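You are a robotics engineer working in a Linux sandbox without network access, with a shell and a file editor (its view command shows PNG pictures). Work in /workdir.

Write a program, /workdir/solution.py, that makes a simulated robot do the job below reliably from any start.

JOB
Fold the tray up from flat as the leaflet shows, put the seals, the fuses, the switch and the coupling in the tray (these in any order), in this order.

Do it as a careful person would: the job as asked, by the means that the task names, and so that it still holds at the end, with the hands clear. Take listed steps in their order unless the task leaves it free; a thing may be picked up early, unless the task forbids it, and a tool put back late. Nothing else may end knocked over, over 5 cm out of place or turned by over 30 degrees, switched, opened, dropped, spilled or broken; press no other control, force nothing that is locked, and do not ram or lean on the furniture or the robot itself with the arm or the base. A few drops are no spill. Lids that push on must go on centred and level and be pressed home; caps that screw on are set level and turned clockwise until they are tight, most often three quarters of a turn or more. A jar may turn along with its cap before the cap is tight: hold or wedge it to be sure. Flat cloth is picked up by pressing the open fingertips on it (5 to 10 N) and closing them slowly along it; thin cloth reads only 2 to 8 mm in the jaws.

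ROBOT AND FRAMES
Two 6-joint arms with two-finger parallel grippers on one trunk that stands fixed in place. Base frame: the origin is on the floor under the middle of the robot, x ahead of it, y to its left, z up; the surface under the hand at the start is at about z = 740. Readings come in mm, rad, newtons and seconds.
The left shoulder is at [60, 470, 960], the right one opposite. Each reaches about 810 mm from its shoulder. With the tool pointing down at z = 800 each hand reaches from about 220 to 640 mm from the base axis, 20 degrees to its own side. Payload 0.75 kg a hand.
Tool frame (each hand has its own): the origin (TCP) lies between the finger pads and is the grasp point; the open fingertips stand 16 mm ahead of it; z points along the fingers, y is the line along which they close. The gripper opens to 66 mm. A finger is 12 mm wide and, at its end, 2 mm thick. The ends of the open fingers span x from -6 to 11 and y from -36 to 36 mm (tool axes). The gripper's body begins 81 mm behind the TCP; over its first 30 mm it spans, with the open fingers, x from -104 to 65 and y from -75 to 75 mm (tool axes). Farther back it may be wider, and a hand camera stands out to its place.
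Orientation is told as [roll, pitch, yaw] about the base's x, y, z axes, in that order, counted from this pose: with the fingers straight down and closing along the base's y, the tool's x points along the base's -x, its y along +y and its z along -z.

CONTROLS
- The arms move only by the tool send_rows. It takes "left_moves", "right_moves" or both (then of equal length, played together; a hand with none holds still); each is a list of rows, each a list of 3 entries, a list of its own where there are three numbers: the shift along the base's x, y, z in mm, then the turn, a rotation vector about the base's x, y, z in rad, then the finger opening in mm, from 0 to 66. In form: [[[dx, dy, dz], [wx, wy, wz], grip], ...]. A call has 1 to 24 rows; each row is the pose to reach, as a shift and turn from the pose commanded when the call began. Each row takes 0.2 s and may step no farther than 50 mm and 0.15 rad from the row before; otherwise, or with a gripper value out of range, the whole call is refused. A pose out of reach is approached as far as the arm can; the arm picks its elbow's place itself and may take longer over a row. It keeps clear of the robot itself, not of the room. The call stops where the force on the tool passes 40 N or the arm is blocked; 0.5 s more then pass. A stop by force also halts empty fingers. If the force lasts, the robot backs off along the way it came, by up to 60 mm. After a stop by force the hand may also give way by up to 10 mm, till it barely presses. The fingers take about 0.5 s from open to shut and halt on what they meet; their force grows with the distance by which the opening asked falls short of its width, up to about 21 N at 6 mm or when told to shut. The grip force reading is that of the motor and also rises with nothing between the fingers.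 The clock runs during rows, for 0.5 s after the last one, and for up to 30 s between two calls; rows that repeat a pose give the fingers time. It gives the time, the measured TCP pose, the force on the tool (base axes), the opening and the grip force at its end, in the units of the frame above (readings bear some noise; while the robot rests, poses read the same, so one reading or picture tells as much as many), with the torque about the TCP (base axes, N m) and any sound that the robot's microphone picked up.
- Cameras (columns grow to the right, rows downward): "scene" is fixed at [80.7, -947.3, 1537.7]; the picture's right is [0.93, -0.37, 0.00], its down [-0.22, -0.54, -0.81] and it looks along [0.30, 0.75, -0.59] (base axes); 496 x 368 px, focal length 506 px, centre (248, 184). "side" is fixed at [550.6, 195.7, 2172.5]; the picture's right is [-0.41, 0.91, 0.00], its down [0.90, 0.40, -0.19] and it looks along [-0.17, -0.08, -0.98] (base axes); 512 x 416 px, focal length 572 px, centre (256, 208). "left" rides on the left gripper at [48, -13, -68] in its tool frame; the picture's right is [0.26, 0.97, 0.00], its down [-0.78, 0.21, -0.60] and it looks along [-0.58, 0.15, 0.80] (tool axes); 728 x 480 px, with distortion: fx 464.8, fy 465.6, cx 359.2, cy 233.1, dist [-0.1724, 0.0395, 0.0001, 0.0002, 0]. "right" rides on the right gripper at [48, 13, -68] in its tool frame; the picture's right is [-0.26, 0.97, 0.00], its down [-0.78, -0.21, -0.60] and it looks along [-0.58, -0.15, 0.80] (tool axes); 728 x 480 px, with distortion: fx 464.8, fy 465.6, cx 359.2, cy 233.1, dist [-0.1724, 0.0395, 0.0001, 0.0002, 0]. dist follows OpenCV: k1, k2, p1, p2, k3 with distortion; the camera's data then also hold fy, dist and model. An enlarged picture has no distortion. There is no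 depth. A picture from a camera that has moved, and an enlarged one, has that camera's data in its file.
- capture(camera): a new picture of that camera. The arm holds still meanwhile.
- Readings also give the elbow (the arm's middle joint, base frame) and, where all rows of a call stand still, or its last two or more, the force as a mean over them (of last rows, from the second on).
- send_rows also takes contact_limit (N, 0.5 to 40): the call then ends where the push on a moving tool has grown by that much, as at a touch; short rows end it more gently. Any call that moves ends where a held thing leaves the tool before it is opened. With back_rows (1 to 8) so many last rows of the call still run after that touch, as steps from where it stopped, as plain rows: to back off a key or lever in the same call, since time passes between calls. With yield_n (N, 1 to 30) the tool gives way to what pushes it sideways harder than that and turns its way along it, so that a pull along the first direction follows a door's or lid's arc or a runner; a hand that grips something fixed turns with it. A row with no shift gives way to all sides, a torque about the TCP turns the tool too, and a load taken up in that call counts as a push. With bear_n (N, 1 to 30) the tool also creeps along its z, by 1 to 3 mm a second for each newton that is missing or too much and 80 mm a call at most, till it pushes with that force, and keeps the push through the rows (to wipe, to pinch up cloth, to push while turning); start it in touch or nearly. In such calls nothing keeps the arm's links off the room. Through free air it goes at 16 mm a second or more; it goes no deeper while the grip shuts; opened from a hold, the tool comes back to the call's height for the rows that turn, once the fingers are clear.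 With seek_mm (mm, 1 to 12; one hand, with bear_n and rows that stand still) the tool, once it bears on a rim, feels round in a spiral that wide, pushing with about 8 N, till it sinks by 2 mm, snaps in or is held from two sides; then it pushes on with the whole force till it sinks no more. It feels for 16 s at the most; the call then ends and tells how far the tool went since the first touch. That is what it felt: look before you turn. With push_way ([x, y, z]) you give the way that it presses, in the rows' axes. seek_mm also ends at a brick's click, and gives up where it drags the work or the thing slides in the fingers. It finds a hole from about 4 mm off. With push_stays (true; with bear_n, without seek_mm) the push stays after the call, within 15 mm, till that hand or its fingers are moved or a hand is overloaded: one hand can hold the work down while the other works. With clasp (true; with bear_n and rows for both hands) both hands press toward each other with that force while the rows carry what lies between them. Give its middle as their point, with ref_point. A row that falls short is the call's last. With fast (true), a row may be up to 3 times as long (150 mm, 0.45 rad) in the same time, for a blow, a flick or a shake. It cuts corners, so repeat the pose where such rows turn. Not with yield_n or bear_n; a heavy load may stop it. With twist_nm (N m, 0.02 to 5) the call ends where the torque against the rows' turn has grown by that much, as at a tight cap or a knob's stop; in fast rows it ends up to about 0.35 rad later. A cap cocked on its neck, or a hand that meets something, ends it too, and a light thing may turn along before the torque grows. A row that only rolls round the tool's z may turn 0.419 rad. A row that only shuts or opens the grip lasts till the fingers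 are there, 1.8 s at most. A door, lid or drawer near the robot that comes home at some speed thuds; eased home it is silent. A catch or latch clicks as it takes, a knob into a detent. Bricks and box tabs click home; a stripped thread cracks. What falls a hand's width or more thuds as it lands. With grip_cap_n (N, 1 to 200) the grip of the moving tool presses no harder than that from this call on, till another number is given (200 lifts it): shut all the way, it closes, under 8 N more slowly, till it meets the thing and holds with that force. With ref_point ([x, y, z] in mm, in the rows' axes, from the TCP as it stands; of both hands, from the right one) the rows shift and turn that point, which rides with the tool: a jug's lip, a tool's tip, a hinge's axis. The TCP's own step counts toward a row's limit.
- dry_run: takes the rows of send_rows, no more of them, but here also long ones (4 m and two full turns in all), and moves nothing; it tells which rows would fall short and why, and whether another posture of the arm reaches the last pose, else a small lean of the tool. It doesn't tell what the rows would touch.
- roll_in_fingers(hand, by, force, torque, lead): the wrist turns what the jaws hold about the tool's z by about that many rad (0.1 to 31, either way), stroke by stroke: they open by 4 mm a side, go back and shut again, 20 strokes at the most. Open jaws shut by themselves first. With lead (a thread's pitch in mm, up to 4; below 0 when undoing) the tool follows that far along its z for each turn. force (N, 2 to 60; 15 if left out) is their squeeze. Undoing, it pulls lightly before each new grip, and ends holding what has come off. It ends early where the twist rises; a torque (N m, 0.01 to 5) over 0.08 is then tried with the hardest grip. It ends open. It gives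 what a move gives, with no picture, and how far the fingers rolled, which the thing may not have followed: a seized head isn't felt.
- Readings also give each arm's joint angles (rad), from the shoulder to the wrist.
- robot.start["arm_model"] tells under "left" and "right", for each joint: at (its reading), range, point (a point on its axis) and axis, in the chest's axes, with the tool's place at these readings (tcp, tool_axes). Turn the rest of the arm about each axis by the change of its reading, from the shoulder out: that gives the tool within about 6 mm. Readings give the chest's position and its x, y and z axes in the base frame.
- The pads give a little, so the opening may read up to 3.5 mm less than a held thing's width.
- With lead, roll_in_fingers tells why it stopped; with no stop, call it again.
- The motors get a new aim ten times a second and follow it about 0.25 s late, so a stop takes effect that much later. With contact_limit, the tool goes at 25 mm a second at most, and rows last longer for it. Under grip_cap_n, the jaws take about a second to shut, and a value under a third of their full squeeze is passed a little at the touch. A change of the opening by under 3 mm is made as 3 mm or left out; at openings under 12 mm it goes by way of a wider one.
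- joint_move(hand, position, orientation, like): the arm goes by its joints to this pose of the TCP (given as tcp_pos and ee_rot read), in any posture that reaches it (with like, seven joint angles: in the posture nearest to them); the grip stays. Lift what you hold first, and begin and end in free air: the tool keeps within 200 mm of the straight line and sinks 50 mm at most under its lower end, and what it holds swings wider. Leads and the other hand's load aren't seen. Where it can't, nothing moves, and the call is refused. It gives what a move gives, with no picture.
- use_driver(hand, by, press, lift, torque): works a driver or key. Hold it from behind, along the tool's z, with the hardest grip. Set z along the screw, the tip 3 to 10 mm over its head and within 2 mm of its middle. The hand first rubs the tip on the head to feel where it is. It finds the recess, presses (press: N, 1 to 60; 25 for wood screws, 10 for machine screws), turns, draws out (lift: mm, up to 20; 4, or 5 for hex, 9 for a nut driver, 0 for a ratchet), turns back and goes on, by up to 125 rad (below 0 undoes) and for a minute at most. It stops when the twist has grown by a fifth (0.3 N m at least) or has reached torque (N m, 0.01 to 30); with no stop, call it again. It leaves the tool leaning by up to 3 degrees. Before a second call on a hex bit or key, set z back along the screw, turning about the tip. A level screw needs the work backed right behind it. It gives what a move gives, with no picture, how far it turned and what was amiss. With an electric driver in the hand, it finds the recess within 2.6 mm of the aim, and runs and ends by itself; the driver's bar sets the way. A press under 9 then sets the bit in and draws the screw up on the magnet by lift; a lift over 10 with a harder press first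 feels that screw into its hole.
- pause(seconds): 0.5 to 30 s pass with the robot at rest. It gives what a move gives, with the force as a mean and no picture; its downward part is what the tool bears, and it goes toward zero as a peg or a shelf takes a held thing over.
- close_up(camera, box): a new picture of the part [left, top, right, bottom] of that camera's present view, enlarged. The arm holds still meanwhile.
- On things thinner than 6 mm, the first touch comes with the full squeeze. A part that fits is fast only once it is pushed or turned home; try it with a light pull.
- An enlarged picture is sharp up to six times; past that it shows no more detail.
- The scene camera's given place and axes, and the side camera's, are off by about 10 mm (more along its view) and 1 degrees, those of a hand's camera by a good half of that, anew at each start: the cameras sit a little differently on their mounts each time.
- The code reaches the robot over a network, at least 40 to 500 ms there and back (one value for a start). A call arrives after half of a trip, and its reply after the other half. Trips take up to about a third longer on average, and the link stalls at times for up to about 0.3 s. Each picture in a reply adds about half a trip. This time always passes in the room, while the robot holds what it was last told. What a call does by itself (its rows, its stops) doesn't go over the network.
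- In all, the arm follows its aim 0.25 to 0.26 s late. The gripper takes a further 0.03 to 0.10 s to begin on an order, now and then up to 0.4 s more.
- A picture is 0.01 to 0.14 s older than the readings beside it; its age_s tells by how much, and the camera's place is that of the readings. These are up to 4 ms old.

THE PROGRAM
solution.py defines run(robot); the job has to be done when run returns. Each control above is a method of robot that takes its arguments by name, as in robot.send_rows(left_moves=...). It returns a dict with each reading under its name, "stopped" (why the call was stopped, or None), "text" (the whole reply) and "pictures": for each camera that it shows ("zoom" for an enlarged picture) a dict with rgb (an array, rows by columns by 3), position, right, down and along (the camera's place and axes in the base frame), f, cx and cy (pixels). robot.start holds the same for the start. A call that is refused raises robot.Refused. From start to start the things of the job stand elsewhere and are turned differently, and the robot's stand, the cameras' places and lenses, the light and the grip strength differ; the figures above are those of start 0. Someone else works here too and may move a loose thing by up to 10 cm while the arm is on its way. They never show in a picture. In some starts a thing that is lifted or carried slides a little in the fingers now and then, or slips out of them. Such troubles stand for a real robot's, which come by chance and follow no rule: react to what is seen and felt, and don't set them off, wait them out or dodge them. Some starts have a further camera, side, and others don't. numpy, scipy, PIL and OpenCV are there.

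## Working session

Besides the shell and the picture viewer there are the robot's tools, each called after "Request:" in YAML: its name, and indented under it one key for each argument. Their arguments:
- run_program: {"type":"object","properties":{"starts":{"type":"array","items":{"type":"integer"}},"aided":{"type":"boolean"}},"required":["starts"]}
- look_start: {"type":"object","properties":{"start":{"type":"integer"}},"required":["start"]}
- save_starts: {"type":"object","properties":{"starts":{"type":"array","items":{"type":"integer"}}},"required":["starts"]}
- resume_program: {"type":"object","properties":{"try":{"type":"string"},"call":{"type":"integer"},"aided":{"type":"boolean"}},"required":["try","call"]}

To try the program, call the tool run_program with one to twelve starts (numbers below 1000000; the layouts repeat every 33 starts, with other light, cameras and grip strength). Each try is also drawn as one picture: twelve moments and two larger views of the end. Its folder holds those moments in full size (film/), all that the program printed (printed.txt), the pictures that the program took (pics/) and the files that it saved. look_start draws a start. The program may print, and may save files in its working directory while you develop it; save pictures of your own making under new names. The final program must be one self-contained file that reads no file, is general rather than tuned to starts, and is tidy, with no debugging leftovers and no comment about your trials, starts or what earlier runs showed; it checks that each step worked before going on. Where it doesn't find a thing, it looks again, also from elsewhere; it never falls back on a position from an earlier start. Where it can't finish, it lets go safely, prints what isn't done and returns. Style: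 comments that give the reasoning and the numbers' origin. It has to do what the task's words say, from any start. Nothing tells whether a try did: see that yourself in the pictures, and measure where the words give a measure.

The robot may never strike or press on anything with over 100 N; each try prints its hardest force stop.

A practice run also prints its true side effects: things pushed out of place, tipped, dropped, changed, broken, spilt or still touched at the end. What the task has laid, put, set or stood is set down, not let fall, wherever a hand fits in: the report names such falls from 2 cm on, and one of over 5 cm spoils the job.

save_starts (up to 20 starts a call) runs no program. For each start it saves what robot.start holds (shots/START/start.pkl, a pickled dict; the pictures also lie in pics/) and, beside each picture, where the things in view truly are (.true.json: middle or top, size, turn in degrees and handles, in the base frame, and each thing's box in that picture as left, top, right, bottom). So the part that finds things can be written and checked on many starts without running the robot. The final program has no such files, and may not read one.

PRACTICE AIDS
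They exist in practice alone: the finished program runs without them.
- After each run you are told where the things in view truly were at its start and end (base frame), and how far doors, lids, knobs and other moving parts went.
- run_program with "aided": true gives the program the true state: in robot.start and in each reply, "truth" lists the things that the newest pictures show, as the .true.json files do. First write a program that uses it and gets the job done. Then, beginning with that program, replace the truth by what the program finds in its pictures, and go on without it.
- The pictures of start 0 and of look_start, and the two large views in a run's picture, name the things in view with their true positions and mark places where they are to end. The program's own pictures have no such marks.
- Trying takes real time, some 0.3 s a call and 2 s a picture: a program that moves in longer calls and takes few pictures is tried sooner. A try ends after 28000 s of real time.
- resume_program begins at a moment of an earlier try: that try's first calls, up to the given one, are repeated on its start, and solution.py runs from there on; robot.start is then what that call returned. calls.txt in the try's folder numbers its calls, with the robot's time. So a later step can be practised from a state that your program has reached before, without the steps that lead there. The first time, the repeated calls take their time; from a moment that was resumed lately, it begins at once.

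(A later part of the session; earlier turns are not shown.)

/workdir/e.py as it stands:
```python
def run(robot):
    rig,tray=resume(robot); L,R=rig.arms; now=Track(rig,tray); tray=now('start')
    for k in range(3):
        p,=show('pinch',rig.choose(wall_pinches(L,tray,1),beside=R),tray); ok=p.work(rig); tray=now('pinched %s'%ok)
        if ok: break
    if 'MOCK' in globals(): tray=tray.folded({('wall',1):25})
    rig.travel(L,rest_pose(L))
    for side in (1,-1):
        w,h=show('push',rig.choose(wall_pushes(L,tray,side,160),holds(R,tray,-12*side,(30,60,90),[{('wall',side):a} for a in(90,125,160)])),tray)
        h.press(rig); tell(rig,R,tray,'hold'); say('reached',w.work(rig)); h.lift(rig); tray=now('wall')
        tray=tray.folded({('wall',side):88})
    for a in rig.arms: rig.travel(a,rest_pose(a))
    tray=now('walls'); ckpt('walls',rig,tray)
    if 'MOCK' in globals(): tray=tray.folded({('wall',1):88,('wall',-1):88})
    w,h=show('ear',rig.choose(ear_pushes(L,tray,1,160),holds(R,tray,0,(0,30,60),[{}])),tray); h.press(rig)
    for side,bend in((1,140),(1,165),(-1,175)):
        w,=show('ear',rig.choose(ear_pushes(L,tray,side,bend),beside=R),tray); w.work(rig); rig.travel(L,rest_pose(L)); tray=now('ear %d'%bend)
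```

```bash
cd /workdir; cat src/10_math.py src/20_arm.py src/25_room.py src/30_rig.py
```

```text
import itertools

import cv2
import numpy as np
from scipy.ndimage import map_coordinates
from scipy.optimize import least_squares
from scipy.spatial.transform import Rotation

# ---------------------------------------------------------------- geometry

TABLE = 740.0
UP = np.array([0.0, 0.0, 1.0])
FINGERS_DOWN = np.diag([-1.0, 1.0, -1.0])  # the tool's axes at roll = pitch = yaw = 0
rad, deg, norm = np.radians, np.degrees, np.linalg.norm


class Failed(Exception):
    """A step could not be done."""


def vec(*v):
    return np.array(v, float)


def unit(v):
    return np.asarray(v, float) / norm(v)


def turn(rotvec):
    return cv2.Rodrigues(np.asarray(rotvec, float))[0]


def rotvec(R):
    return Rotation.from_matrix(R).as_rotvec()


def rot_x(a):
    c, s = np.cos(a), np.sin(a)
    return np.array([[1, 0, 0], [0, c, -s], [0, s, c]])


def rot_y(a):
    c, s = np.cos(a), np.sin(a)
    return np.array([[c, 0, s], [0, 1, 0], [-s, 0, c]])


def rot_z(a):
    c, s = np.cos(a), np.sin(a)
    return np.array([[c, -s, 0], [s, c, 0], [0, 0, 1]])


def wrap(a, period=2 * np.pi):
    return (a + period / 2) % period - period / 2


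def tool_axes(along, x_hint):
    """Tool orientation whose fingers point `along` and whose x is nearest to `x_hint`."""
    z = unit(along)
    x = unit(np.asarray(x_hint, float) - z * (z @ x_hint))
    return np.column_stack([x, np.cross(z, x), z])


# ---------------------------------------------------------------- the arms

# Link sizes as robot.start["arm_model"] gives them; the fingertips stand 16 mm ahead of the TCP.
ELBOW = vec(59.55, 0, 300)
UPPER_ARM, ELBOW_BEND = norm(ELBOW), np.arctan2(ELBOW[0], ELBOW[2])
FOREARM, HAND, TIP = 300.0, 199.7, 16.0
JOINT_LOW = vec(-3.0, -1.75, 0.45, -2.2, 0.2, -3.0)    # ranges, less a stretched elbow or wrist
JOINT_HIGH = vec(3.0, 1.15, 3.05, 2.2, 2.14, 3.0)
STIFFNESS = vec(145, 200, 360, 55, 110, 30) * 1000     # N mm per rad, from pressing on the bench


class Pose:
    """Where a hand is to be: the point `at` (tool axes, from the middle of the fingertips) goes to
    `point`; `push` is the force (N) that it is to put on what it touches there."""

    def __init__(self, point, R, gap=0.0, at=(0, 0, 0), push=(0, 0, 0)):
        self.R, self.gap, self.at = R, float(np.clip(gap, 0, 66)), vec(*at)
        self.point, self.push = vec(*point), vec(*push)

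    @property
    def tip(self):
        return self.point - self.R @ self.at

    def but(self, shift=(0, 0, 0), gap=None, push=None):
        return Pose(self.point + shift, self.R, self.gap if gap is None else gap, self.at,
                    self.push if push is None else push)

    def toward(self, other, t):
        start = self.tip + self.R @ other.at
        return Pose(start + t * (other.point - start), turn(t * rotvec(other.R @ self.R.T)) @ self.R,
                    self.gap + t * (other.gap - self.gap), other.at, self.push + t * (other.push - self.push))


class Arm:
    """One arm: its kinematics, its calibration and what its motors were last told."""

    def __init__(self, name):
        self.name = name
        self.side = 1 if name == "left" else -1
        self.shoulder = vec(60, 470 * self.side, 960)
        # Errors found by calibration: joint zeros (6), the hand camera's shift and turn on its
        # mount (3 + 3), and the shift and turn of the whole arm (3 + 3).
        self.errors = np.zeros(18)
        self.q = self.aim = self.told = self.goal = self.lag = None
        self.gap = 66.0

    def forward(self, q):
        """TCP and tool axes as the robot itself reckons them from joint angles."""
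        m = -self.side
        R = rot_z(m * q[0]) @ rot_y(q[1])
        p = self.shoulder + R @ ELBOW
        R = R @ rot_y(q[2])
        p = p + R[:, 2] * FOREARM
        R = R @ rot_z(m * q[3]) @ rot_y(q[4]) @ rot_z(m * q[5])
        return p + R[:, 2] * HAND, R

    def inverse(self, p, R):
        """Joint angles for a TCP pose (elbow up, wrist bent down), or None."""
        m = -self.side
        w = p - R[:, 2] * HAND - self.shoulder
        c = (w @ w - UPPER_ARM ** 2 - FOREARM ** 2) / (2 * UPPER_ARM * FOREARM)
        if abs(c) > 1:
            return None
        bend, azimuth = np.arccos(c), np.arctan2(w[1], w[0])
        lean = np.arctan2(np.hypot(w[0], w[1]), w[2]) - np.arctan2(FOREARM * np.sin(bend), UPPER_ARM + FOREARM * c)
        M = (rot_z(azimuth) @ rot_y(lean + bend)).T @ R
        return vec(m * azimuth, lean - ELBOW_BEND, bend + ELBOW_BEND, m * np.arctan2(M[1, 2], M[0, 2]),
                   np.arccos(np.clip(M[2, 2], -1, 1)), m * np.arctan2(M[2, 1], -M[2, 0]))

    def true_tool(self, q=None, errors=None):
        """Where the middle of the fingertips truly is, and the tool's true axes."""
        e = self.errors if errors is None else errors
        p, R = self.forward((self.q if q is None else q) + e[:6])
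        B = turn(e[15:18])
        return self.shoulder + e[12:15] + B @ (p + R[:, 2] * TIP - self.shoulder), B @ R

    def joints_for(self, pose):
        """Joint readings at which the hand truly has this pose, or None if it is out of reach."""
        e = self.errors
        B = turn(-e[15:18])
        R = B @ pose.R
        q = self.inverse(self.shoulder + B @ (pose.tip - e[12:15] - self.shoulder) - R[:, 2] * TIP, R)
        if q is None or (q < JOINT_LOW).any() or (q > JOINT_HIGH).any():
            return None
        return q - e[:6]

    def where(self, at=(0, 0, 0)):
        tip, R = self.true_tool()
        return tip + R @ at

    def slack(self, q):
        """How far the aim must lead each joint to move it backward and forward. Friction makes this
        dead band; at shoulder and elbow it is lopsided, as gravity helps one way."""
        reach = np.sin(q[1] + ELBOW_BEND)
        return (vec(-3.3, -22.6 - 33 * reach, -12.5, -3.5, -4, -3.5) / 1000,
                vec(3.3, 2.1 - 7 * reach, 2.1, 3.5, 4.5, 3.5) / 1000)

    def give(self, q, pose):
        """How far the aim must lie beyond each joint for the hand to push with pose.push."""
        if not pose.push.any():
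            return np.zeros(6)
        points = [p + R @ (pose.at + TIP * UP) for p, R in map(self.forward, q + np.vstack([np.zeros(6), 1e-5 * np.eye(6)]))]
        return (np.array(points[1:]) - points[0]) / 1e-5 @ pose.push / STIFFNESS

    def aims_along(self, poses):
        """Motor aims that take the joints through these poses in spite of their friction."""
        aims, q, lag, give = [], self.goal_q, self.lag, self.give(self.goal_q, self.goal)
        for pose in poses:
            new = self.joints_for(pose)
            if new is None:
                raise Failed(f"the {self.name} hand can't reach {pose.tip.round()}")
            # The lead swings over to the other side of the band within 1/12 of the band's width.
            new_give = self.give(new, pose)
            lag = np.clip(lag + 12 * (new - q + new_give - give), *self.slack(new))
            q, give = new, new_give
            aims.append((q + lag + give, pose, q, lag))
        return aims


# ---------------------------------------------------------------- clearance

# A hand as balls (x, y, z, radius; tool axes from the fingertips): the rail, the bracket that stands
# out to x = -104, the hand camera, the body up to the wrist.
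HAND_BALLS = np.array([(0, y, -113, 20) for y in (-57, -28, 28, 57)]
                      + [(-85, 0, -122, 28), (-45, 0, -122, 28), (48, 0, -100, 24),
                         (0, 0, -140, 42), (0, 0, -180, 35), (0, 0, -216, 35)], float)
PLATFORM = vec(182, 835)  # the robot's own deck reaches to this x and z


def arm_balls(arm, q, gap):
    """Middles and radii of balls that fill a hand and its forearm; the first six are the fingers."""
    tip, R = arm.true_tool(q)
    fingers = [(3, s * (gap / 2 + 0.2 * d), -d, 5 + 0.2 * d) for s in (1, -1) for d in (25, 50, 75)]
    balls = np.vstack([fingers, HAND_BALLS])
    middles = tip + balls[:, :3] @ R.T
    elbow = arm.shoulder + rot_z(-arm.side * q[0]) @ rot_y(q[1]) @ ELBOW
    forearm = middles[-1] + np.outer((0.2, 0.4, 0.6, 0.8), elbow - middles[-1])
    return np.vstack([middles, forearm]), np.r_[balls[:, 3], [32] * 4]


def ball_gap(a, b):
    return (norm(a[0][:, None] - b[0], axis=2) - a[1][:, None] - b[1]).min()


class Room:
    """What the hands keep clear of: bench, deck, leaflet and the loose parts."""

    def __init__(self):
        self.leaflet = None   # middle of its lower edge, and its axes: along that edge, up the sheet, out of it
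        self.parts = {}

    def gap(self, balls):
        middles, radii = balls
        gaps = [middles[6:, 2] - radii[6:] - TABLE,
                np.hypot(np.maximum(middles[:, 0] - PLATFORM[0], 0), np.maximum(middles[:, 2] - PLATFORM[1], 0)) - radii]
        if self.leaflet is not None:
            p = (middles - self.leaflet[0]) @ self.leaflet[1]
            gaps.append(norm(p - np.clip(p, (-210, 0, -150), (210, 297, 0)), axis=1) - radii)
        gaps += [part.distance(middles) - radii for part in self.parts.values()]
        return min(g.min() for g in gaps)
GLIDE_STEP = vec(0.07, 0.06, 0.07, 0.12, 0.1, 0.13)  # rad a row
AMPLE = 20.0                                        # mm of clearance past which more is no better


def rest_pose(arm):
    return Pose((310, 330 * arm.side, 910), rot_z(-0.5 * arm.side) @ FINGERS_DOWN, 66)


class Rig:
    """The robot, moved in true coordinates."""

    def __init__(self, robot):
        self.robot = robot
        self.left, self.right = self.arms = Arm("left"), Arm("right")
        self.heard, self.room = [], Room()
        self.read(robot.start)

    def read(self, reply):
        self.reply = reply
        for arm in self.arms:
            # The TCP reading is less noisy than the joints' own.
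            R = Rotation.from_euler("xyz", reply[arm.name + "_ee_rot"]).as_matrix() @ FINGERS_DOWN
            joints = np.delete(reply[arm.name + "_joint angles"], 2)
            q = arm.inverse(vec(*reply[arm.name + "_tcp_pos"]), R)
            arm.q = q if q is not None and abs(q - joints).max() < 0.02 else joints
            arm.gap = reply[arm.name + "_finger_gap"]
            arm.force = vec(*reply[arm.name + "_wrist_force"])
        return reply

    def jump(self, arm, pose):
        """Move by the joints through free air. This also makes the motors' aim known exactly."""
        q = arm.joints_for(pose)
        if q is None:
            raise Failed(f"the {arm.name} hand can't reach {pose.tip.round()}")
        p, R = arm.forward(q)
        self.read(self.robot.joint_move(hand=arm.name, position=p.tolist(), like=np.insert(q, 2, 0).tolist(),
                                        orientation=Rotation.from_matrix(R @ FINGERS_DOWN).as_euler("xyz").tolist()))
        self.resync(arm, q, pose.gap if arm.goal is None else arm.goal.gap)

    def resync(self, arm, aim, gap):
        """Go on from where the arm has truly got to."""
        arm.aim, arm.goal_q, arm.lag = aim, arm.q, np.clip(aim - arm.q, *arm.slack(arm.q))
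        arm.goal = Pose(*arm.true_tool(), gap)

    def move(self, ways, step=25.0, **options):
        """Take each arm through its list of poses, `step` mm a row; the n-th poses are reached
        together. Returns why the robot stopped short, or None."""
        ways = {arm: way if isinstance(way, list) else [way] for arm, way in ways.items()}
        fine = {arm: [] for arm in ways}
        for i in range(max(map(len, ways.values()))):
            legs = {arm: (fine[arm][-1] if fine[arm] else arm.goal, way[min(i, len(way) - 1)])
                    for arm, way in ways.items()}
            # A turn counts as the arc that it makes 220 mm out, about the hand's length.
            size = max(max(norm(b.tip - a.tip), 220 * norm(rotvec(b.R @ a.R.T))) for a, b in legs.values())
            n = max(1, int(np.ceil(size / step - 1e-6)))
            for arm, (a, b) in legs.items():
                fine[arm] += [a.toward(b, k / n) for k in range(1, n + 1)]
        return self.play({arm: arm.aims_along(poses) for arm, poses in fine.items()}, **options)

    def glide(self, goals):
        """Take hands through free air to their poses, evenly in the joints."""
        ways = {}
        for arm, pose in goals.items():
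            q = arm.joints_for(pose)
            if q is None:
                raise Failed(f"the {arm.name} hand can't reach {pose.tip.round()}")
            ways[arm] = arm.goal_q, q
        n = max(2, int(np.ceil(max(abs((b - a) / GLIDE_STEP).max() for a, b in ways.values()))))
        return self.play({arm: arm.aims_along([Pose(*arm.true_tool(a + (b - a) * k / n), goals[arm].gap) for k in range(1, n)]
                                              + [goals[arm]]) for arm, (a, b) in ways.items()})

    def play(self, aims, **options):
        rows = []
        last = {arm: arm.aim for arm in aims}
        for i in range(len(next(iter(aims.values())))):
            parts = 1  # a row may step 50 mm and 0.15 rad at most
            for arm in aims:
                (p, R), (p2, R2) = arm.forward(last[arm]), arm.forward(aims[arm][i][0])
                parts = max(parts, int(max(norm(p2 - p) / 45, norm(rotvec(R2 @ R.T)) / 0.14)) + 1)
            rows += [{arm: (last[arm] + (aims[arm][i][0] - last[arm]) * k / parts, *aims[arm][i][1:]) for arm in aims}
                     for k in range(1, parts + 1)]
            last = {arm: aims[arm][i][0] for arm in aims}
        for i in range(0, len(rows), 24):
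            batch, moves = rows[i:i + 24], {}
            for arm in aims:
                p0, R0 = arm.forward(arm.aim)
                moves[arm.name + "_moves"] = [[(p - p0).tolist(), rotvec(R @ R0.T).tolist(), row[arm][1].gap]
                                              for row in batch for p, R in [arm.forward(row[arm][0])]]
            reply = self.read(self.robot.send_rows(**moves, **options))
            self.heard.append(reply["text"])
            for arm in aims:
                arm.aim, arm.goal, arm.goal_q, arm.lag = batch[-1][arm]
            if reply["stopped"]:
                for arm in aims:
                    self.resync(arm, arm.q, arm.goal.gap)
                return reply["stopped"]
        return None

    def settle(self, arm, within=0.7, tries=3, axes=(0, 1, 2)):
        """Nudge a hand in free air till it is where it was sent."""
        for _ in range(tries):
            if norm((arm.where(arm.goal.at) - arm.goal.point)[list(axes)]) < within:
                break
            miss = arm.goal_q - arm.q
            low, high = arm.slack(arm.q)
            # A joint that has to go on is led by what it lacks; one that has to go back crosses the band.
            lead = arm.aim - arm.q
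            lag = np.where(miss > 0, np.maximum(lead, high), np.minimum(lead, low))
            lag = np.where(abs(miss) < 0.0008, arm.aim - arm.goal_q, lag)
            self.play({arm: [(arm.goal_q + lag, arm.goal, arm.goal_q, lag)]})

    def other(self, arm):
        return self.right if arm is self.left else self.left

    def sweep(self, stroke):
        """The balls that an arm fills in a stroke, and its least clearance (mm) from the room, from the
        card and from the ends of its reach. None if a pose is out of reach."""
        arm = stroke.arm
        joints = [arm.joints_for(pose) for pose in stroke.keys]
        if any(q is None for q in joints):
            return None
        balls = [arm_balls(arm, q, pose.gap) for q, pose in zip(joints, stroke.keys)]
        spare = min(min(self.room.gap(b), 600 - norm(b[0][15] - arm.shoulder), 100 * (q[4] - 0.15),
                        100 * (JOINT_HIGH - q).min() + 5, 100 * (q - JOINT_LOW)[[0, 1, 3, 5]].min() + 5)
                    for b, q in zip(balls, joints))
        first = 6 if stroke.touches else 0
        for (middles, radii), card in zip(balls, stroke.card):
            if len(card):
                spare = min(spare, 4 + ball_gap((middles[first:], radii[first:]), (card, 0)))
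        return (np.vstack([b[0] for b in balls]), np.concatenate([b[1] for b in balls])), spare

    def choose(self, *option_lists, beside=None):
        """From each list of strokes (one list a hand) take the one that has most clearance and least
        cost; `beside` is a hand that stays where it is. Returns the score and the strokes."""
        lists = []
        for options in option_lists:
            swept = [(stroke, self.sweep(stroke)) for stroke in options]
            lists.append([(stroke, s[0], min(s[1], AMPLE)) for stroke, s in swept if s and s[1] > 0])
        if beside:
            lists.append([(None, arm_balls(beside, beside.goal_q, beside.goal.gap), AMPLE)])
        best = -np.inf, None
        for picks in itertools.product(*lists):
            spare, cost = min(p[2] for p in picks), sum(p[0].cost for p in picks if p[0])
            if len(picks) == 2 and spare - cost > best[0]:
                spare = min(spare, ball_gap(picks[0][1], picks[1][1]))
            if spare > 0 and spare - cost > best[0]:
                best = spare - cost, [p[0] for p in picks if p[0]]
        return best

    def travel(self, arm, pose):
        """Take a hand through free air to a pose, round its own side if the direct way is too close."""
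        other = self.other(arm)
        fixed = arm_balls(other, other.goal_q, other.goal.gap)

        def spare(way):
            joints = [arm.goal_q] + [arm.joints_for(p) for p in way]
            if any(q is None for q in joints):
                return -np.inf
            balls = [arm_balls(arm, a + (b - a) * t, 66) for a, b in zip(joints, joints[1:]) for t in np.arange(1, 10) / 10]
            return min(min(self.room.gap(b), ball_gap(b, fixed), b[0][:6, 2].min() - TABLE - 65, 12) for b in balls)
        aside = vec(-25, 110 * arm.side, 30)
        ways = [[pose], [pose.but(aside), pose], [arm.goal.but(aside), pose], [arm.goal.but(aside), pose.but(aside), pose],
                [arm.goal.but(aside), rest_pose(arm), pose.but(aside), pose], [rest_pose(arm), pose]]
        for stop in max(ways, key=spare):
            self.glide({arm: stop})

    def look(self, camera):
        return View(self.robot.capture(camera=camera)["pictures"][camera], self, camera)
```

```bash
cd /workdir; cat src/35_tray.py src/40_vision.py src/60_fold.py
```

```text
# ---------------------------------------------------------------- the tray

# Tray frame: origin on the bench under the middle of the floor, y along the tray, x across it, away
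# from the robot. Sizes are measured in rectified pictures of the flat blank.
CARD = 3.0
HALF_WIDTH, HALF_LENGTH, WALL_EDGE = 66.5, 108.2, 119.3
EAR_CREASE, TOP_CREASE, INNER_CREASE, INNER_EDGE = 105.0, 161.4, 168.2, 219.0
SIGNS = (1, -1)

# Each panel: the panel that it hangs on, a point of the crease, and the way out from it when flat.
CREASES = {}
for s in SIGNS:
    CREASES["wall", s] = None, vec(s * HALF_WIDTH, 0, CARD / 2), vec(s, 0, 0)
    CREASES["outer", s] = None, vec(0, s * HALF_LENGTH, CARD / 2), vec(0, s, 0)
    CREASES["top", s] = ("outer", s), vec(0, s * TOP_CREASE, CARD / 2), vec(0, s, 0)
    CREASES["inner", s] = ("top", s), vec(0, s * INNER_CREASE, CARD / 2), vec(0, s, 0)
    for end in SIGNS:
        CREASES["ear", s, end] = ("wall", s), vec(0, end * EAR_CREASE, CARD / 2), vec(0, end, 0)

# The panels' corners in the flat blank.
SHAPES = {None: vec((66.5, -108.2), (66.5, 108.2), (-66.5, 108.2), (-66.5, -108.2))}
for s in SIGNS:
    SHAPES["wall", s] = vec((66.5, -105.5), (119.3, -105.5), (119.3, 105.5), (66.5, 105.5)) * (s, 1)
    SHAPES["outer", s] = vec((68, 108.2), (68, 161.4), (-68, 161.4), (-68, 108.2)) * (1, s)
    SHAPES["top", s] = vec((64, 161.4), (64, 168.2), (-64, 168.2), (-64, 161.4)) * (1, s)
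    SHAPES["inner", s] = vec((64, 168.2), (61, 219), (-61, 219), (-64, 168.2)) * (1, s)
    for end in SIGNS:
        SHAPES["ear", s, end] = vec((117.3, 105), (114.8, 142.3), (101.6, 167.4), (73.5, 167.4), (69.8, 163.5), (69.8, 105)) * (s, end)
RIMS = {name: np.array([(*(a + (b - a) * t), CARD / 2) for a, b in zip(corners, np.roll(corners, -1, 0))
                        for t in np.arange(0, 1, 14 / max(14, norm(b - a)))]) for name, corners in SHAPES.items()}


class Frame:
    """The tray's place on the bench, and the angle by which each panel is folded."""

    def __init__(self, x, y, yaw, folds=None):
        self.numbers, self.yaw = vec(x, y, yaw), yaw
        self.origin, self.R = vec(x, y, TABLE), rot_z(yaw)
        self.folds = dict(folds or dict.fromkeys(CREASES, 0.0))

    def at(self, *p):
        return self.origin + np.asarray(p[0] if len(p) == 1 else p, float) @ self.R.T

    def way(self, *v):
        return np.asarray(v[0] if len(v) == 1 else v, float) @ self.R.T

    def local(self, p):
        return (p - self.origin) @ self.R

    def folded(self, degrees):
        return Frame(*self.numbers, {**self.folds, **{panel: rad(a) for panel, a in degrees.items()}})

    def panel(self, name):
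        """Turn and shift that take a panel from the flat blank to its place in the base frame."""
        if name is None:
            return self.R, self.origin
        parent, crease, out = CREASES[name]
        R, shift = self.panel(parent)
        fold = turn(np.cross(out, UP) * self.folds[name])
        return R @ fold, shift + R @ (crease - fold @ crease)

    def on(self, name, *p):
        """Where a point of the flat blank is now."""
        R, shift = self.panel(name)
        return shift + np.asarray(p[0] if len(p) == 1 else p, float) @ R.T

    def hand(self, along, x_hint):
        return tool_axes(self.way(along), self.way(x_hint))

    def card_points(self, changes=({},)):
        """Points along the rims of all panels that stand off the bench, as the tray goes through these changes."""
        points = np.vstack([self.folded(change).on(name, RIMS[name]) for change in changes for name in CREASES])
        return points[points[:, 2] > TABLE + 8]
# ---------------------------------------------------------------- pictures

class View:
    """A picture with its camera. A hand camera's place follows from the arm's calibration."""

    def __init__(self, picture, rig, camera):
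        self.data, self.rgb, self.camera = picture, picture["rgb"], camera
        self.place = vec(*picture["position"])
        self.axes = Rotation.from_matrix(np.column_stack([picture[k] for k in ("right", "down", "along")])).as_matrix()
        self.arm = next((arm for arm in rig.arms if arm.name == camera), None)
        if self.arm:
            self.q = self.arm.q
            p, R = self.arm.forward(self.q)
            self.mount = R.T @ (self.place - p) - TIP * UP, R.T @ self.axes
            self.place, self.axes = self.pose_with(self.arm.errors)

    def pose_with(self, errors):
        tip, R = self.arm.true_tool(self.q, errors)
        return tip + R @ (self.mount[0] + errors[6:9]), R @ turn(errors[9:12]) @ self.mount[1]

    def pixels(self, points, place=None, axes=None):
        """Pixels of points in the base frame (far off the picture for those behind the camera)."""
        d = self.data
        c = (points - (self.place if place is None else place)) @ (self.axes if axes is None else axes)
        depth = np.maximum(c[..., 2], 1e-3)
        x, y = c[..., 0] / depth, c[..., 1] / depth
        if "dist" in d:
            k, r = d["dist"], np.minimum(x * x + y * y, 1.6)
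            f = 1 + k[0] * r + k[1] * r * r + k[4] * r ** 3
            x, y = x * f + 2 * k[2] * x * y + k[3] * (r + 2 * x * x), y * f + k[2] * (r + 2 * y * y) + 2 * k[3] * x * y
        return np.stack([d["cx"] + d["f"] * x, d["cy"] + d.get("fy", d["f"]) * y], -1)

    def rays(self, pixels):
        d = self.data
        K = np.array([[d["f"], 0, d["cx"]], [0, d.get("fy", d["f"]), d["cy"]], [0, 0, 1]])
        xy = cv2.undistortPoints(np.asarray(pixels, float).reshape(-1, 1, 2), K, vec(*d.get("dist", [0] * 5)))[:, 0]
        return np.c_[xy, np.ones(len(xy))] @ self.axes.T

    def on_plane(self, pixels, z):
        rays = self.rays(pixels)
        return self.place + rays * ((z - self.place[2]) / rays[:, 2:])


# ---------------------------------------------------------------- the blank

OUTLINE = [(119.3, 0), (119.3, 105.5), (117.3, 105.5), (114.8, 142.3), (101.6, 167.4), (73.5, 167.4), (69.8, 163.5),
           (68, 162), (64, 162), (61, 219), (48, 219), (46, 222), (24, 222), (22, 219), (0, 219)]
SLOT = [(21.1, 99.7), (21.1, 104.4), (48.7, 104.4), (48.7, 99.7)]


def blank_edges():
    """Points on the flat blank's top edges: place, outward normal, and whether it is a fine cut."""
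    lines = [(OUTLINE[i], OUTLINE[i + 1], 0) for i in (0, 2, 3, 4, 8, 9, 13)]
    lines += [(SLOT[i], SLOT[(i + 1) % 4], 1) for i in range(4)]
    lines += [((69.8, 160), (69.8, 108), 1), ((68, 116), (68, 160), 1)]
    rows = []
    for mirror in ((1, 1), (1, -1), (-1, 1), (-1, -1)):
        for a, b, fine in lines:
            a, d = vec(*a), vec(*b) - a
            n = max(1, int(norm(d) / 3))
            rows += [[*(a + d * (i + 0.5) / n) * mirror, CARD, *unit([d[1], -d[0]]) * mirror, 0, fine] for i in range(n)]
    rows = np.array(rows)
    return rows[:, :3], rows[:, 3:6], rows[:, 6] > 0


EDGE_POINTS, EDGE_NORMALS, EDGE_FINE = blank_edges()


class Sighting:
    """Edges of the blank found in one picture: model points, the pixels they lie at, and the normals there."""

    def __init__(self, view):
        self.view = view
        rgb = view.rgb.astype(np.float32)
        # Red less blue is high on the card's face, and low on the bench and on the card's dark cut edges.
        self.brown = cv2.GaussianBlur(rgb[..., 0] - rgb[..., 2], (0, 0), 0.7)
        self.level = np.percentile(self.brown, 97)
        light = rgb.max(-1)
        dark = (light < 0.42 * np.percentile(light, 80)) & (self.brown < 0.3 * self.level)
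        self.hidden = cv2.dilate(cv2.morphologyEx(dark.astype(np.uint8), cv2.MORPH_OPEN, np.ones((15, 15))), np.ones((11, 11)))

    def search(self, tray, place, axes, reach):
        use = ~EDGE_FINE if reach > 10 else np.ones(len(EDGE_FINE), bool)
        points, normals = EDGE_POINTS[use], EDGE_NORMALS[use]
        uv, beside, out = (self.view.pixels(tray.at(points + d), place, axes) for d in (0, np.cross(UP, normals), normals))
        h, w = self.brown.shape
        ok = (uv > 4).all(1) & (uv < (w - 4, h - 4)).all(1)
        points, uv, n, out = points[ok], uv[ok], (beside - uv)[ok, ::-1] * (1, -1), (out - uv)[ok]
        n *= (np.sign((n * out).sum(1)) / norm(n, axis=1))[:, None]
        s = np.arange(-reach - 1, reach + 1.01, 0.5)
        line = uv[:, None] + s[:, None] * n[:, None] - 0.5
        profile = map_coordinates(self.brown, [line[..., 1], line[..., 0]], order=1, mode="nearest")
        fall, s = profile[:, :-4] - profile[:, 4:], s[2:-2]
        i, r = np.clip(fall.argmax(1), 1, len(s) - 2), np.arange(len(uv))
        a, b, c = fall[r, i - 1], fall[r, i], fall[r, i + 1]
        found = uv + (s[i] + 0.5 * np.clip((a - c) / np.minimum(a - 2 * b + c, -1e-6) / 2, -1, 1))[:, None] * n
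        cell = np.clip(found.astype(int), 0, (w - 1, h - 1))
        ok = (b > 0.18 * self.level) & (self.hidden[cell[:, 1], cell[:, 0]] == 0)
        self.points, self.found, self.normals = points[ok], found[ok], n[ok]

    def misses(self, tray, place, axes):
        return ((self.view.pixels(tray.at(self.points), place, axes) - self.found) * self.normals).sum(1)

    def fit_camera(self, tray, reaches=(40, 25, 12, 6, 3, 2)):
        """Find the camera's pose against the blank. Returns whether the outline fits."""
        place, axes = self.view.place, self.view.axes
        x = np.zeros(6)
        for reach in reaches:
            self.search(tray, place + x[:3], turn(x[3:]) @ axes, reach)
            if len(self.points) < 25:
                return False
            prior = max(1, reach / 4) / vec(20, 20, 20, 0.08, 0.08, 0.08)
            fit = least_squares(lambda x: np.r_[self.misses(tray, place + x[:3], turn(x[3:]) @ axes), x * prior], x,
                                loss="cauchy", f_scale=max(0.4, reach / 6), x_scale=[1, 1, 1, 0.005, 0.005, 0.005])
            x = fit.x
        # The camera's pose in the tray's frame, and a weight that tells how well each part of it is known.
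        self.place, self.axes = tray.local(place + x[:3]), tray.R.T @ turn(x[3:]) @ axes
        J = fit.jac[:-6] @ np.kron(np.eye(2), tray.R)
        floor = np.diag(vec(0.3, 0.3, 0.3, 0.0015, 0.0015, 0.0015) ** 2)
        self.weight = np.linalg.cholesky(np.linalg.inv(np.linalg.inv(J.T @ J + np.diag(prior ** 2) / 100) + floor)).T
        self.miss = np.median(abs(fit.fun[:-6]))
        return self.miss < 0.45

    def pose_miss(self, tray, errors):
        place, axes = self.view.pose_with(errors)
        return self.weight @ np.r_[tray.local(place) - self.place, rotvec(tray.R.T @ axes @ self.axes.T)]


# What the task says of the errors: joints some degrees, camera mounts about 6 mm and 0.6 degrees.
ERROR_SIZES = vec(0.02, 0.01, 0.01, 0.05, 0.03, 0.03, 6, 6, 6, 0.012, 0.012, 0.012, 1.5, 1.5, 1.5, 0.003, 0.003, 0.003)


def calibrate(rig, sightings, tray):
    """Fit both arms' errors and the blank's place to hand-camera sightings of the blank at rest."""
    def misses(x):
        errors = dict(zip(rig.arms, x[3:].reshape(2, 18) * ERROR_SIZES))
        frame = Frame(*tray.numbers + x[:3] * (10, 10, 0.05))
        return np.concatenate([s.pose_miss(frame, errors[s.view.arm]) for s in sightings] + [x[:3] / 3, x[3:]])
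    fit = least_squares(misses, np.r_[0, 0, 0, rig.left.errors / ERROR_SIZES, rig.right.errors / ERROR_SIZES],
                        loss="soft_l1", f_scale=2)
    rig.left.errors, rig.right.errors = fit.x[3:].reshape(2, 18) * ERROR_SIZES
    return Frame(*tray.numbers + fit.x[:3] * (10, 10, 0.05)), np.sqrt(np.mean(fit.fun[:6 * len(sightings)] ** 2))


# ---------------------------------------------------------------- folding strokes

class Stroke:
    """One way for one hand to do a step: its key poses, the card's points at each of them, whether the
    fingers are meant to touch that card, and a cost (in mm of clearance) for being second best."""
    card, touches, cost = (), True, 0.0


def lowest_corner(R):
    """The tool x of that corner of a fingertip (which spans x = -2 to 9) that is lowest."""
    return 3.5 - 5.5 * np.clip(R[2, 0] * 20, -1, 1)


class Hold(Stroke):
    """The shut fingers pin the floor to the bench, leaning out of the other hand's way."""

    PRESS = 18.0
    touches = False

    def __init__(self, arm, tray, spot, lean, spin, card):
        R = tray.hand((0, -arm.side * np.sin(lean), -np.cos(lean)), (0, arm.side, 0)) @ rot_z(spin)
        self.arm, self.pose = arm, Pose(tray.at(*spot, CARD), R, 0, (lowest_corner(R), 0, 0))
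        self.keys, self.card = [self.pose, self.pose.but(85 * UP)], [card]
        self.cost = 6 * lean + abs(spin)

    def press(self, rig):
        rig.travel(self.arm, self.keys[1])
        rig.move({self.arm: self.pose.but(7 * UP)}, 15)
        rig.move({self.arm: [self.pose, self.pose.but(push=-self.PRESS * UP)]}, 3)

    def lift(self, rig):
        rig.move({self.arm: [self.pose, self.pose.but(6 * UP)]}, 3)
        rig.move({self.arm: self.keys[1]})


def holds(arm, tray, x, ys, changes):
    card = tray.card_points(changes)
    return [Hold(arm, tray, (x, y * arm.side), lean, spin, card)
            for y in ys for lean in (0.2, 0.4, 0.6) for spin in (0, np.pi / 2, -np.pi / 2, np.pi)]


class Pinch(Stroke):
    """A flat panel offers only its 3 mm edge. One finger presses on the card next to the crease, the
    other squeezes the edge, and the hand rolls about the first: friction takes the panel along."""

    PRESS = 17.0   # N on the inner finger; much more trips the robot's 40 N stop

    def __init__(self, arm, tray, spot, out, roll, lean, flip):
        self.arm, self.roll = arm, roll
        self.spot, self.axis = tray.at(*spot, CARD), tray.way(np.cross(out, UP))
        # The hand leans, if it must, along the crease toward its shoulder.
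        back = self.axis * np.sign(self.axis @ (arm.shoulder - self.spot))
        self.R = tool_axes(-np.cos(lean) * UP - np.sin(lean) * back, flip * back)
        self.outer = np.sign(self.R[:, 1] @ tray.way(out))
        self.keys = [self.pose(-3), self.pose(roll / 2), self.pose(roll), self.pose(-3).but(80 * UP)]
        self.card, self.cost = [tray.card_points()] * 3, 40 * lean

    def pose(self, roll, press=0.0, gap=66, span=66):
        return Pose(self.spot, turn(self.axis * rad(roll)) @ self.R, gap,
                    (lowest_corner(self.R), -self.outer * span / 2, 0), -press * UP)

    def outer_height(self):
        return self.arm.where((lowest_corner(self.R), self.outer * self.arm.gap / 2, 0))[2]

    def work(self, rig):
        """Returns whether the panel came along all the way."""
        arm, pose, press = self.arm, self.pose, self.PRESS
        rig.travel(arm, self.keys[3])
        # Rolled outward, the outer fingertip lands first and shows where the bench is.
        rig.move({arm: pose(-3.6).but(8 * UP)})
        rig.move({arm: [pose(-3.6), pose(-3.6, press)]}, 3)
        bench, level = self.outer_height(), -2.2
        # The soft pad bites under 2 mm of the edge and pops off in a hard squeeze. So a gentle lift comes
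        # first: friction in the crease then keeps the edge 0.7 mm up, and the next bite is that much deeper.
        rig.move({arm: [pose(level, press)] * 2 + [pose(level, press, 0, 62)] * 6}, grip_cap_n=5)
        lower = level - deg(np.clip(self.outer_height() - bench, 0, 1.2) / 60)
        rig.move({arm: pose(2, press, 0, 62)}, 6)
        rig.move({arm: [pose(2, press)] * 2 + [pose(lower, press)]}, 8)
        rig.move({arm: [pose(lower, press, 0, 62)] * 6 + [pose(0, press, 0, 62)]}, grip_cap_n=5)
        roll, width = 0, arm.gap
        for goal in (15, self.roll):
            if arm.gap > 44:
                rig.move({arm: [pose(a, press, 0, width) for a in np.linspace(roll, goal, 5)]}, 6, grip_cap_n=11.5)
                roll = goal
        held, gap = arm.gap > 44, arm.gap
        # Open and roll back before rising, or the outer finger hooks the panel.
        rig.move({arm: [pose(roll, 0, 0, gap), pose(roll, 0, 66, gap).but(3 * UP)]}, 8)
        rig.move({arm: [pose(roll).but(3 * UP), pose(-2).but(5 * UP)]}, 12)
        rig.move({arm: self.keys[3]})
        return held


def wall_pinches(arm, tray, side):
    return [Pinch(arm, tray, (59 * side, y * arm.side), vec(side, 0, 0), 50, lean, flip)
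            for y in (90, 60, 20) for lean in (0, 0.15, 0.3) for flip in (1, -1)]


class PushWall(Stroke):
    """A crease keeps only some 60 % of its bend, so a finger pushes the wall nearly flat on the floor."""

    RAMP, GAP, FORCE = 0.2, 50.0, 6.0

    def __init__(self, arm, tray, side, y, lean, flip, bend):
        self.arm, self.tray, self.side, self.y, self.bend = arm, tray, side, y, bend
        self.wall, self.start = ("wall", side), deg(tray.folds["wall", side])
        self.R = turn(tray.way(0, side * self.RAMP, 0)) @ tray.hand((0, -arm.side * np.sin(lean), -np.cos(lean)), (0, flip * arm.side, 0))
        self.finger = vec(lowest_corner(self.R), np.sign(self.R[:, 1] @ tray.way(side, 0, 0)) * self.GAP / 2, 0)
        angles = self.start, 90, bend
        self.keys = [self.pose(a) for a in angles] + [self.pose(self.start, 9).but(75 * UP)]
        self.card = [tray.card_points([{self.wall: a}]) for a in angles]
        self.cost = 5 * lean + abs(y) / 30

    def pose(self, angle, off=0.0):
        tray = self.tray.folded({self.wall: angle})
        R = tray.panel(self.wall)[0]
        push = 0 * UP if off else self.FORCE * R[:, 2] - (3 * self.side * R[:, 0] if angle < 50 else 0)
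        if angle < 90 - deg(self.RAMP):
            # The wall's edge rides on the finger's face, 11 mm above the tip,
            return Pose(tray.on(self.wall, self.side * (WALL_EDGE + off), self.y, 0), self.R, self.GAP, self.finger - 11 * UP, push)
        # and later the tip bears on the wall's back.
        return Pose(tray.on(self.wall, self.side * (WALL_EDGE - 11), self.y, -off), self.R, self.GAP, self.finger, push)

    def reached(self):
        x, _, z = self.tray.local(self.arm.where(self.finger)) - (self.side * HALF_WIDTH, 0, CARD / 2)
        return deg(np.arctan2(z, self.side * x) + CARD / 2 / np.hypot(x, z))

    def work(self, rig):
        arm = self.arm
        rig.travel(arm, self.keys[3])
        rig.move({arm: self.pose(self.start, 9)}, 15)
        rig.move({arm: [self.pose(self.start, 0.1)] + [self.pose(a) for a in np.arange(self.start, self.bend - 8, 5)]}, 5)
        aim = self.bend - 8
        for _ in range(4):
            aim += np.clip(self.bend - self.reached(), 2, 12)
            rig.move({arm: self.pose(aim)}, 3)
            if self.reached() > self.bend - 1.5:
                break
        reached = self.reached()
        rig.move({arm: [self.pose(a, 0.1) for a in np.arange(self.bend - 10, 80, -10)] + [self.pose(80, 12)]}, 10)
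        rig.move({arm: arm.goal.but(60 * UP)})
        return reached


def wall_pushes(arm, tray, side, bend):
    return [PushWall(arm, tray, side, y * arm.side, lean, flip, bend)
            for y in (45, 70, 95) for lean in (0.1, 0.3, 0.5) for flip in (1, -1)]


class PushEar(Stroke):
    """The shut fingers, hanging behind an ear, sweep it round its upright crease."""

    def __init__(self, arm, tray, side, lean, spin, bend):
        self.arm, self.tray, self.side, self.bend = arm, tray, side, bend
        self.ear = "ear", side, arm.side
        self.R = tray.hand((0, -arm.side * np.sin(lean), -np.cos(lean)), (0, arm.side, 0)) @ rot_z(spin)
        self.start = deg(tray.folds[self.ear]) - 35
        self.keys = [self.pose(a) for a in (self.start, 0, 90, bend)] + [self.pose(self.start).but(50 * UP)]
        self.cost = 20 * lean + abs(spin)

    def pose(self, angle):
        # 12 mm above their tips the shut fingers are about 16 mm thick; there they meet the ear's top edge.
        return Pose(self.tray.folded({self.ear: angle}).on(self.ear, self.side * 114.5, self.arm.side * 138, -8), self.R, 0, (3.5, 0, -12))

    def work(self, rig):
        arm = self.arm
        rig.travel(arm, self.keys[4])
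        rig.move({arm: self.keys[0]}, 15)
        rig.move({arm: [self.pose(a) for a in np.linspace(self.start, self.bend, 22)]}, 7)
        rig.settle(arm)
        rig.move({arm: [self.pose(a) for a in np.linspace(self.bend, 60, 9)]}, 10)
        rig.move({arm: arm.goal.but(55 * UP)})


def ear_pushes(arm, tray, side, bend):
    return [PushEar(arm, tray, side, lean, spin, bend) for lean in (0.05, 0.2, 0.35) for spin in (0, np.pi / 2, -np.pi / 2, np.pi)]
```

```bash
cd /workdir; cat src/dev.py src/sk.py src/e.py mock.py off.py
```

```text
import pickle
np.set_printoptions(precision=1,suppress=True,linewidth=170)
LOG=open('log.txt','w')
def say(*a): print(*a,file=LOG,flush=True)
TRUTH={}
def truth_of(r):
    for t in r.get('truth',[]) or []: TRUTH[t['name']]=t
def true_tray():
    t=TRUTH; c=t['tray']['centre']; return Frame(c[0],c[1],wrap(rad(t['tray']['yaw']+90),np.pi))
def zoom(rig,c,P,half):
    v=View(START[c],rig,c); u,w=v.pixels(P); k=half*v.data['f']/((P-v.place)@v.axes[:,2]); H,W=v.rgb.shape[:2]
    r=rig.robot.close_up(camera=c,box=[int(x) for x in(max(0,u-k*W/H),max(0,w-k),min(W,u+k*W/H),min(H,w+k))]); truth_of(r); return r
def angles(rig,tray,tag='',cam='side',half=220,P=(0,0,20)):
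    old=dict(TRUTH); r=zoom(rig,cam,tray.at(*P),half); t={x['name']:x for x in r['truth']}
    tt=TRUTH['tray']; say('   ##',tag,'t%.0f'%rig.reply['t'],tt['centre'],tt['yaw'],tt.get('tilt'),' '.join('%s=%.1f'%(''.join(w[0] for w in n.split()[1:]),v['now']) for n,v in sorted(t.items()) if 'now' in v and abs(v['now'])>.4))
def tell(rig,arm,tray,tag=''):
    g=arm.goal; say('  ',tag,arm.name[0],'at',tray.local(arm.where(g.at)),'want',tray.local(g.point),'F',tray.R.T@arm.force,'gap',arm.gap,rig.reply['stopped'] or '',[l for l in rig.reply['text'].split('\n') if 'sound' in l or 'click' in l] or '')
def leaning(az,tilt,roll=0):
    "fingers lean by tilt toward azimuth az; hand camera underneath/behind at roll 0"
    return rot_z(az)@rot_y(-tilt)@FINGERS_DOWN@rot_z(roll)
def boot(robot):
    global START
    robot=Counter(robot,0); START=robot.start['pictures']; truth_of(robot.start); rig=Rig(robot); tray=true_tray()
    for arm in rig.arms: rig.jump(arm,Pose((310,330*arm.side,930),leaning(-.5*arm.side,0),66))
    S=[]
    for arm in rig.arms:
        s=arm.side
        for az,tilt,roll,h in((1.0,.1,.6,150),(1.5,.45,0,110),(.3,.3,-.8,130),(1.0,.5,0,90),(1.2,0,-.4,120)):
            R=leaning(-az*s,tilt,roll*s); d=R@vec(-.3,0,.95); p=tray.at(0,s*110,0)+d*h/d[2]; p[0]=max(p[0],290)
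            rig.move({arm:Pose(p,R,66)},30); sg=Sighting(rig.look(arm.name)); ok=sg.fit_camera(tray)
            if ok: S.append(sg)
            else: say('no fit')
        rig.move({arm:Pose((310,330*s,900),leaning(-.5*s,0),66)},30)
    tray,rms=calibrate(rig,S,tray); say('cal',tray.numbers*(1,1,57.3),rms,true_tray().numbers*(1,1,57.3))
    for arm in rig.arms: say(arm.errors/ERROR_SIZES); rig.resync(arm,arm.aim,66)
    return rig,tray

class Counter:
    def __init__(s,r,n): s.r=r; s.n=n; s.start=r.start; s.Refused=r.Refused
    def __getattr__(s,k):
        f=getattr(s.r,k)
        def g(**kw):
            s.n+=1; r=f(**kw); truth_of(r)
            if r.get('stopped'): say('   !! STOP call',s.n,k,r['stopped'])
            for l in r['text'].split('\n'):
                if 'sound' in l or 'click' in l or 'short' in l: say('   !! call',s.n,l[:200])
            return r
        return g
def ckpt(name,rig,tray,**more):
    rig.read(rig.robot.pause(seconds=0.5))
    arms=[{k:(v.__dict__ if isinstance(v,Pose) else v) for k,v in a.__dict__.items()} for a in rig.arms]
    st={c:{k:(v if k!='rgb' else np.zeros(v.shape[:2]+(0,))) for k,v in p.items()} for c,p in START.items()}
    pickle.dump(dict(arms=arms,tray=tray.numbers,START=st,TRUTH=TRUTH,n=rig.robot.n,more=more),open(name+'.ck','wb')); say('CKPT',name,'call',rig.robot.n)
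def resume(robot):
    global START
    import base64
    d=pickle.loads(base64.b64decode(CK)); rig=Rig(Counter(robot,d['n'])); START=d['START']; TRUTH.update(d['TRUTH'])
    for a,s in zip(rig.arms,d['arms']):
        a.__dict__.update(s); g=Pose((0,0,0),np.eye(3)); g.__dict__.update(s['goal']); a.goal=g
    rig.read(robot.start); rig.more=d['more']
    return rig,Frame(*d['tray'])
def felt(arm):
    "force that the hand puts on things, from how far the joints lie behind their aims"
    q=arm.q; lo,hi=arm.slack(q); tau=(arm.aim-q-(lo+hi)/2)*STIFFNESS; w=1/((hi-lo)/2*STIFFNESS)
    pts=np.array([p+R@(arm.goal.at+TIP*UP) for p,R in map(arm.forward,q+np.vstack([np.zeros(6),1e-5*np.eye(6)]))]); J=(pts[1:]-pts[0])/1e-5
    return np.linalg.lstsq(J*w[:,None],tau*w,rcond=None)[0]
def tell(rig,arm,tray,tag=''):
    g=arm.goal; say('  ',tag,arm.name[0],'at',tray.local(arm.where(g.at)),'want',tray.local(g.point),'felt',tray.R.T@felt(arm),'F',tray.R.T@arm.force,'gap',arm.gap,rig.reply['stopped'] or '',[l for l in rig.reply['text'].split('\n') if 'sound' in l or 'click' in l] or '')
def relocate(rig,tray,arms=None):
    S=[]
    for arm in arms or rig.arms:
        s=arm.side; R=leaning(-1.3*s,.35,0); d=R@vec(-.3,0,.95); p=tray.at(0,s*100,0)+d*120/d[2]
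        rig.move({arm:Pose(p,R,66)},30); sg=Sighting(rig.look(arm.name))
        if sg.fit_camera(tray): S.append(sg)
        else: say('no fit')
        rig.move({arm:arm.goal.but((0,s*100,0))},30)
    f=least_squares(lambda x:np.concatenate([s.pose_miss(Frame(*x),s.view.arm.errors) for s in S]),tray.numbers,x_scale=[1,1,.01])
    say('relocated',f.x*(1,1,57.3),np.sqrt(np.mean(f.fun**2))); return Frame(*f.x)

def handzoom(rig,arm,P,half):
    "close-up by a hand camera round the point P"
    pic=dict(START[arm.name]); p,R=arm.forward(arm.q); v=rig.look(arm.name); u,w=v.pixels(P); k=half*v.data['f']/((P-v.place)@v.axes[:,2])
    r=rig.robot.close_up(camera=arm.name,box=[int(x) for x in(max(0,u-k*1.5),max(0,w-k),min(728,u+k*1.5),min(480,w+k))]); return r
"""Kinematic stand-in, only to check reach and syntax of solution.py offline. usage: mock.py [start]"""
import sys,os,runpy,pickle,base64,numpy as np,time
os.makedirs('/tmp/mk',exist_ok=True); os.chdir('/tmp/mk')
G=runpy.run_path('/workdir/solution.py'); g=G['run'].__globals__
from scipy.spatial.transform import Rotation as Rot
class M:
    class Refused(Exception): pass
    def __init__(s):
        s.st=pickle.load(open('/workdir/shots/%s/start.pkl'%(sys.argv[1] if len(sys.argv)>1 else 28),'rb')); s.arms={h:g['Arm'](h) for h in('left','right')}; s.t=0; s.n=0
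        s.P={h:(np.array(s.st[h+'_tcp_pos']),Rot.from_euler('xyz',s.st[h+'_ee_rot']).as_matrix()@g['FINGERS_DOWN']) for h in s.arms}; s.g={h:66 for h in s.arms}
        if 'CK' in g:
            d=pickle.loads(base64.b64decode(g['CK']))
            for h,a in zip(s.arms,d['arms']): s.P[h]=s.arms[h].forward(a['aim'])
        s.start=s.rep(); s.start['pictures']=s.st['pictures']
        import glob,json
        s.start['truth']=[t for f in glob.glob('/workdir/shots/%s/pics/*.true.json'%(sys.argv[1] if len(sys.argv)>1 else 28)) for t in json.load(open(f))['things']]
    def rep(s):
        r=dict(stopped=None,text='',t=s.t,truth=[]); s.n+=1
        for h,(p,R) in s.P.items():
            q=s.arms[h].inverse(p,R)
            r.update({h+'_tcp_pos':p.tolist(),h+'_ee_rot':Rot.from_matrix(R@g['FINGERS_DOWN']).as_euler('xyz').tolist(),h+'_joint angles':np.insert(q,2,0).tolist(),h+'_finger_gap':s.g[h],h+'_finger_force':0,h+'_wrist_force':[0,0,0],h+'_torque':[0,0,0]})
        return r
    def send_rows(s,**k):
        for h in s.arms:
            rows=k.get(h+'_moves')
            if rows:
                pp,RR=np.zeros(3),np.eye(3)
                for d,w,gap in rows:
                    R=g['turn'](w)
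                    assert np.linalg.norm(d-pp)<=50 and np.linalg.norm(g['rotvec'](R@RR.T))<=.15 and 0<=gap<=66,'row refused'
                    pp,RR=np.array(d),R
                s.P[h]=(s.P[h][0]+pp,RR@s.P[h][1]); s.g[h]=58 if k.get("grip_cap_n",99)<11 else gap; n=len(rows)
        s.t+=.2*n+.8; return s.rep()
    def joint_move(s,hand,position,orientation,like=None): s.P[hand]=(np.array(position),Rot.from_euler('xyz',orientation).as_matrix()@g['FINGERS_DOWN']); return s.rep()
    def pause(s,seconds): return s.rep()
    def capture(s,camera): r=s.rep(); r['pictures']=s.st['pictures']; return r
    def close_up(s,camera,box): r=s.rep(); r['pictures']={'zoom':s.st['pictures'][camera]}; return r
g['MOCK']=True
m=M(); G['run'](m); print('mock ok: calls',m.n,'t %.0f'%m.t)
"offline access to the sources"
import glob,pickle,numpy as np
for f in sorted(glob.glob('/workdir/src/[0-9]*.py')): exec(compile(open(f).read(),f,'exec'))
np.set_printoptions(precision=1,suppress=True,linewidth=170)
from lay import truth
class Still:
    def __init__(s,n): s.start=pickle.load(open(f'/workdir/shots/{n}/start.pkl','rb'))
def load(n):
    r=Still(n); rig=Rig(r); return rig,{c:View(p,rig,c) for c,p in r.start['pictures'].items()},truth(n)cat: src/sk.py: No such file or directory
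cat: src/e.py: No such file or directory
```

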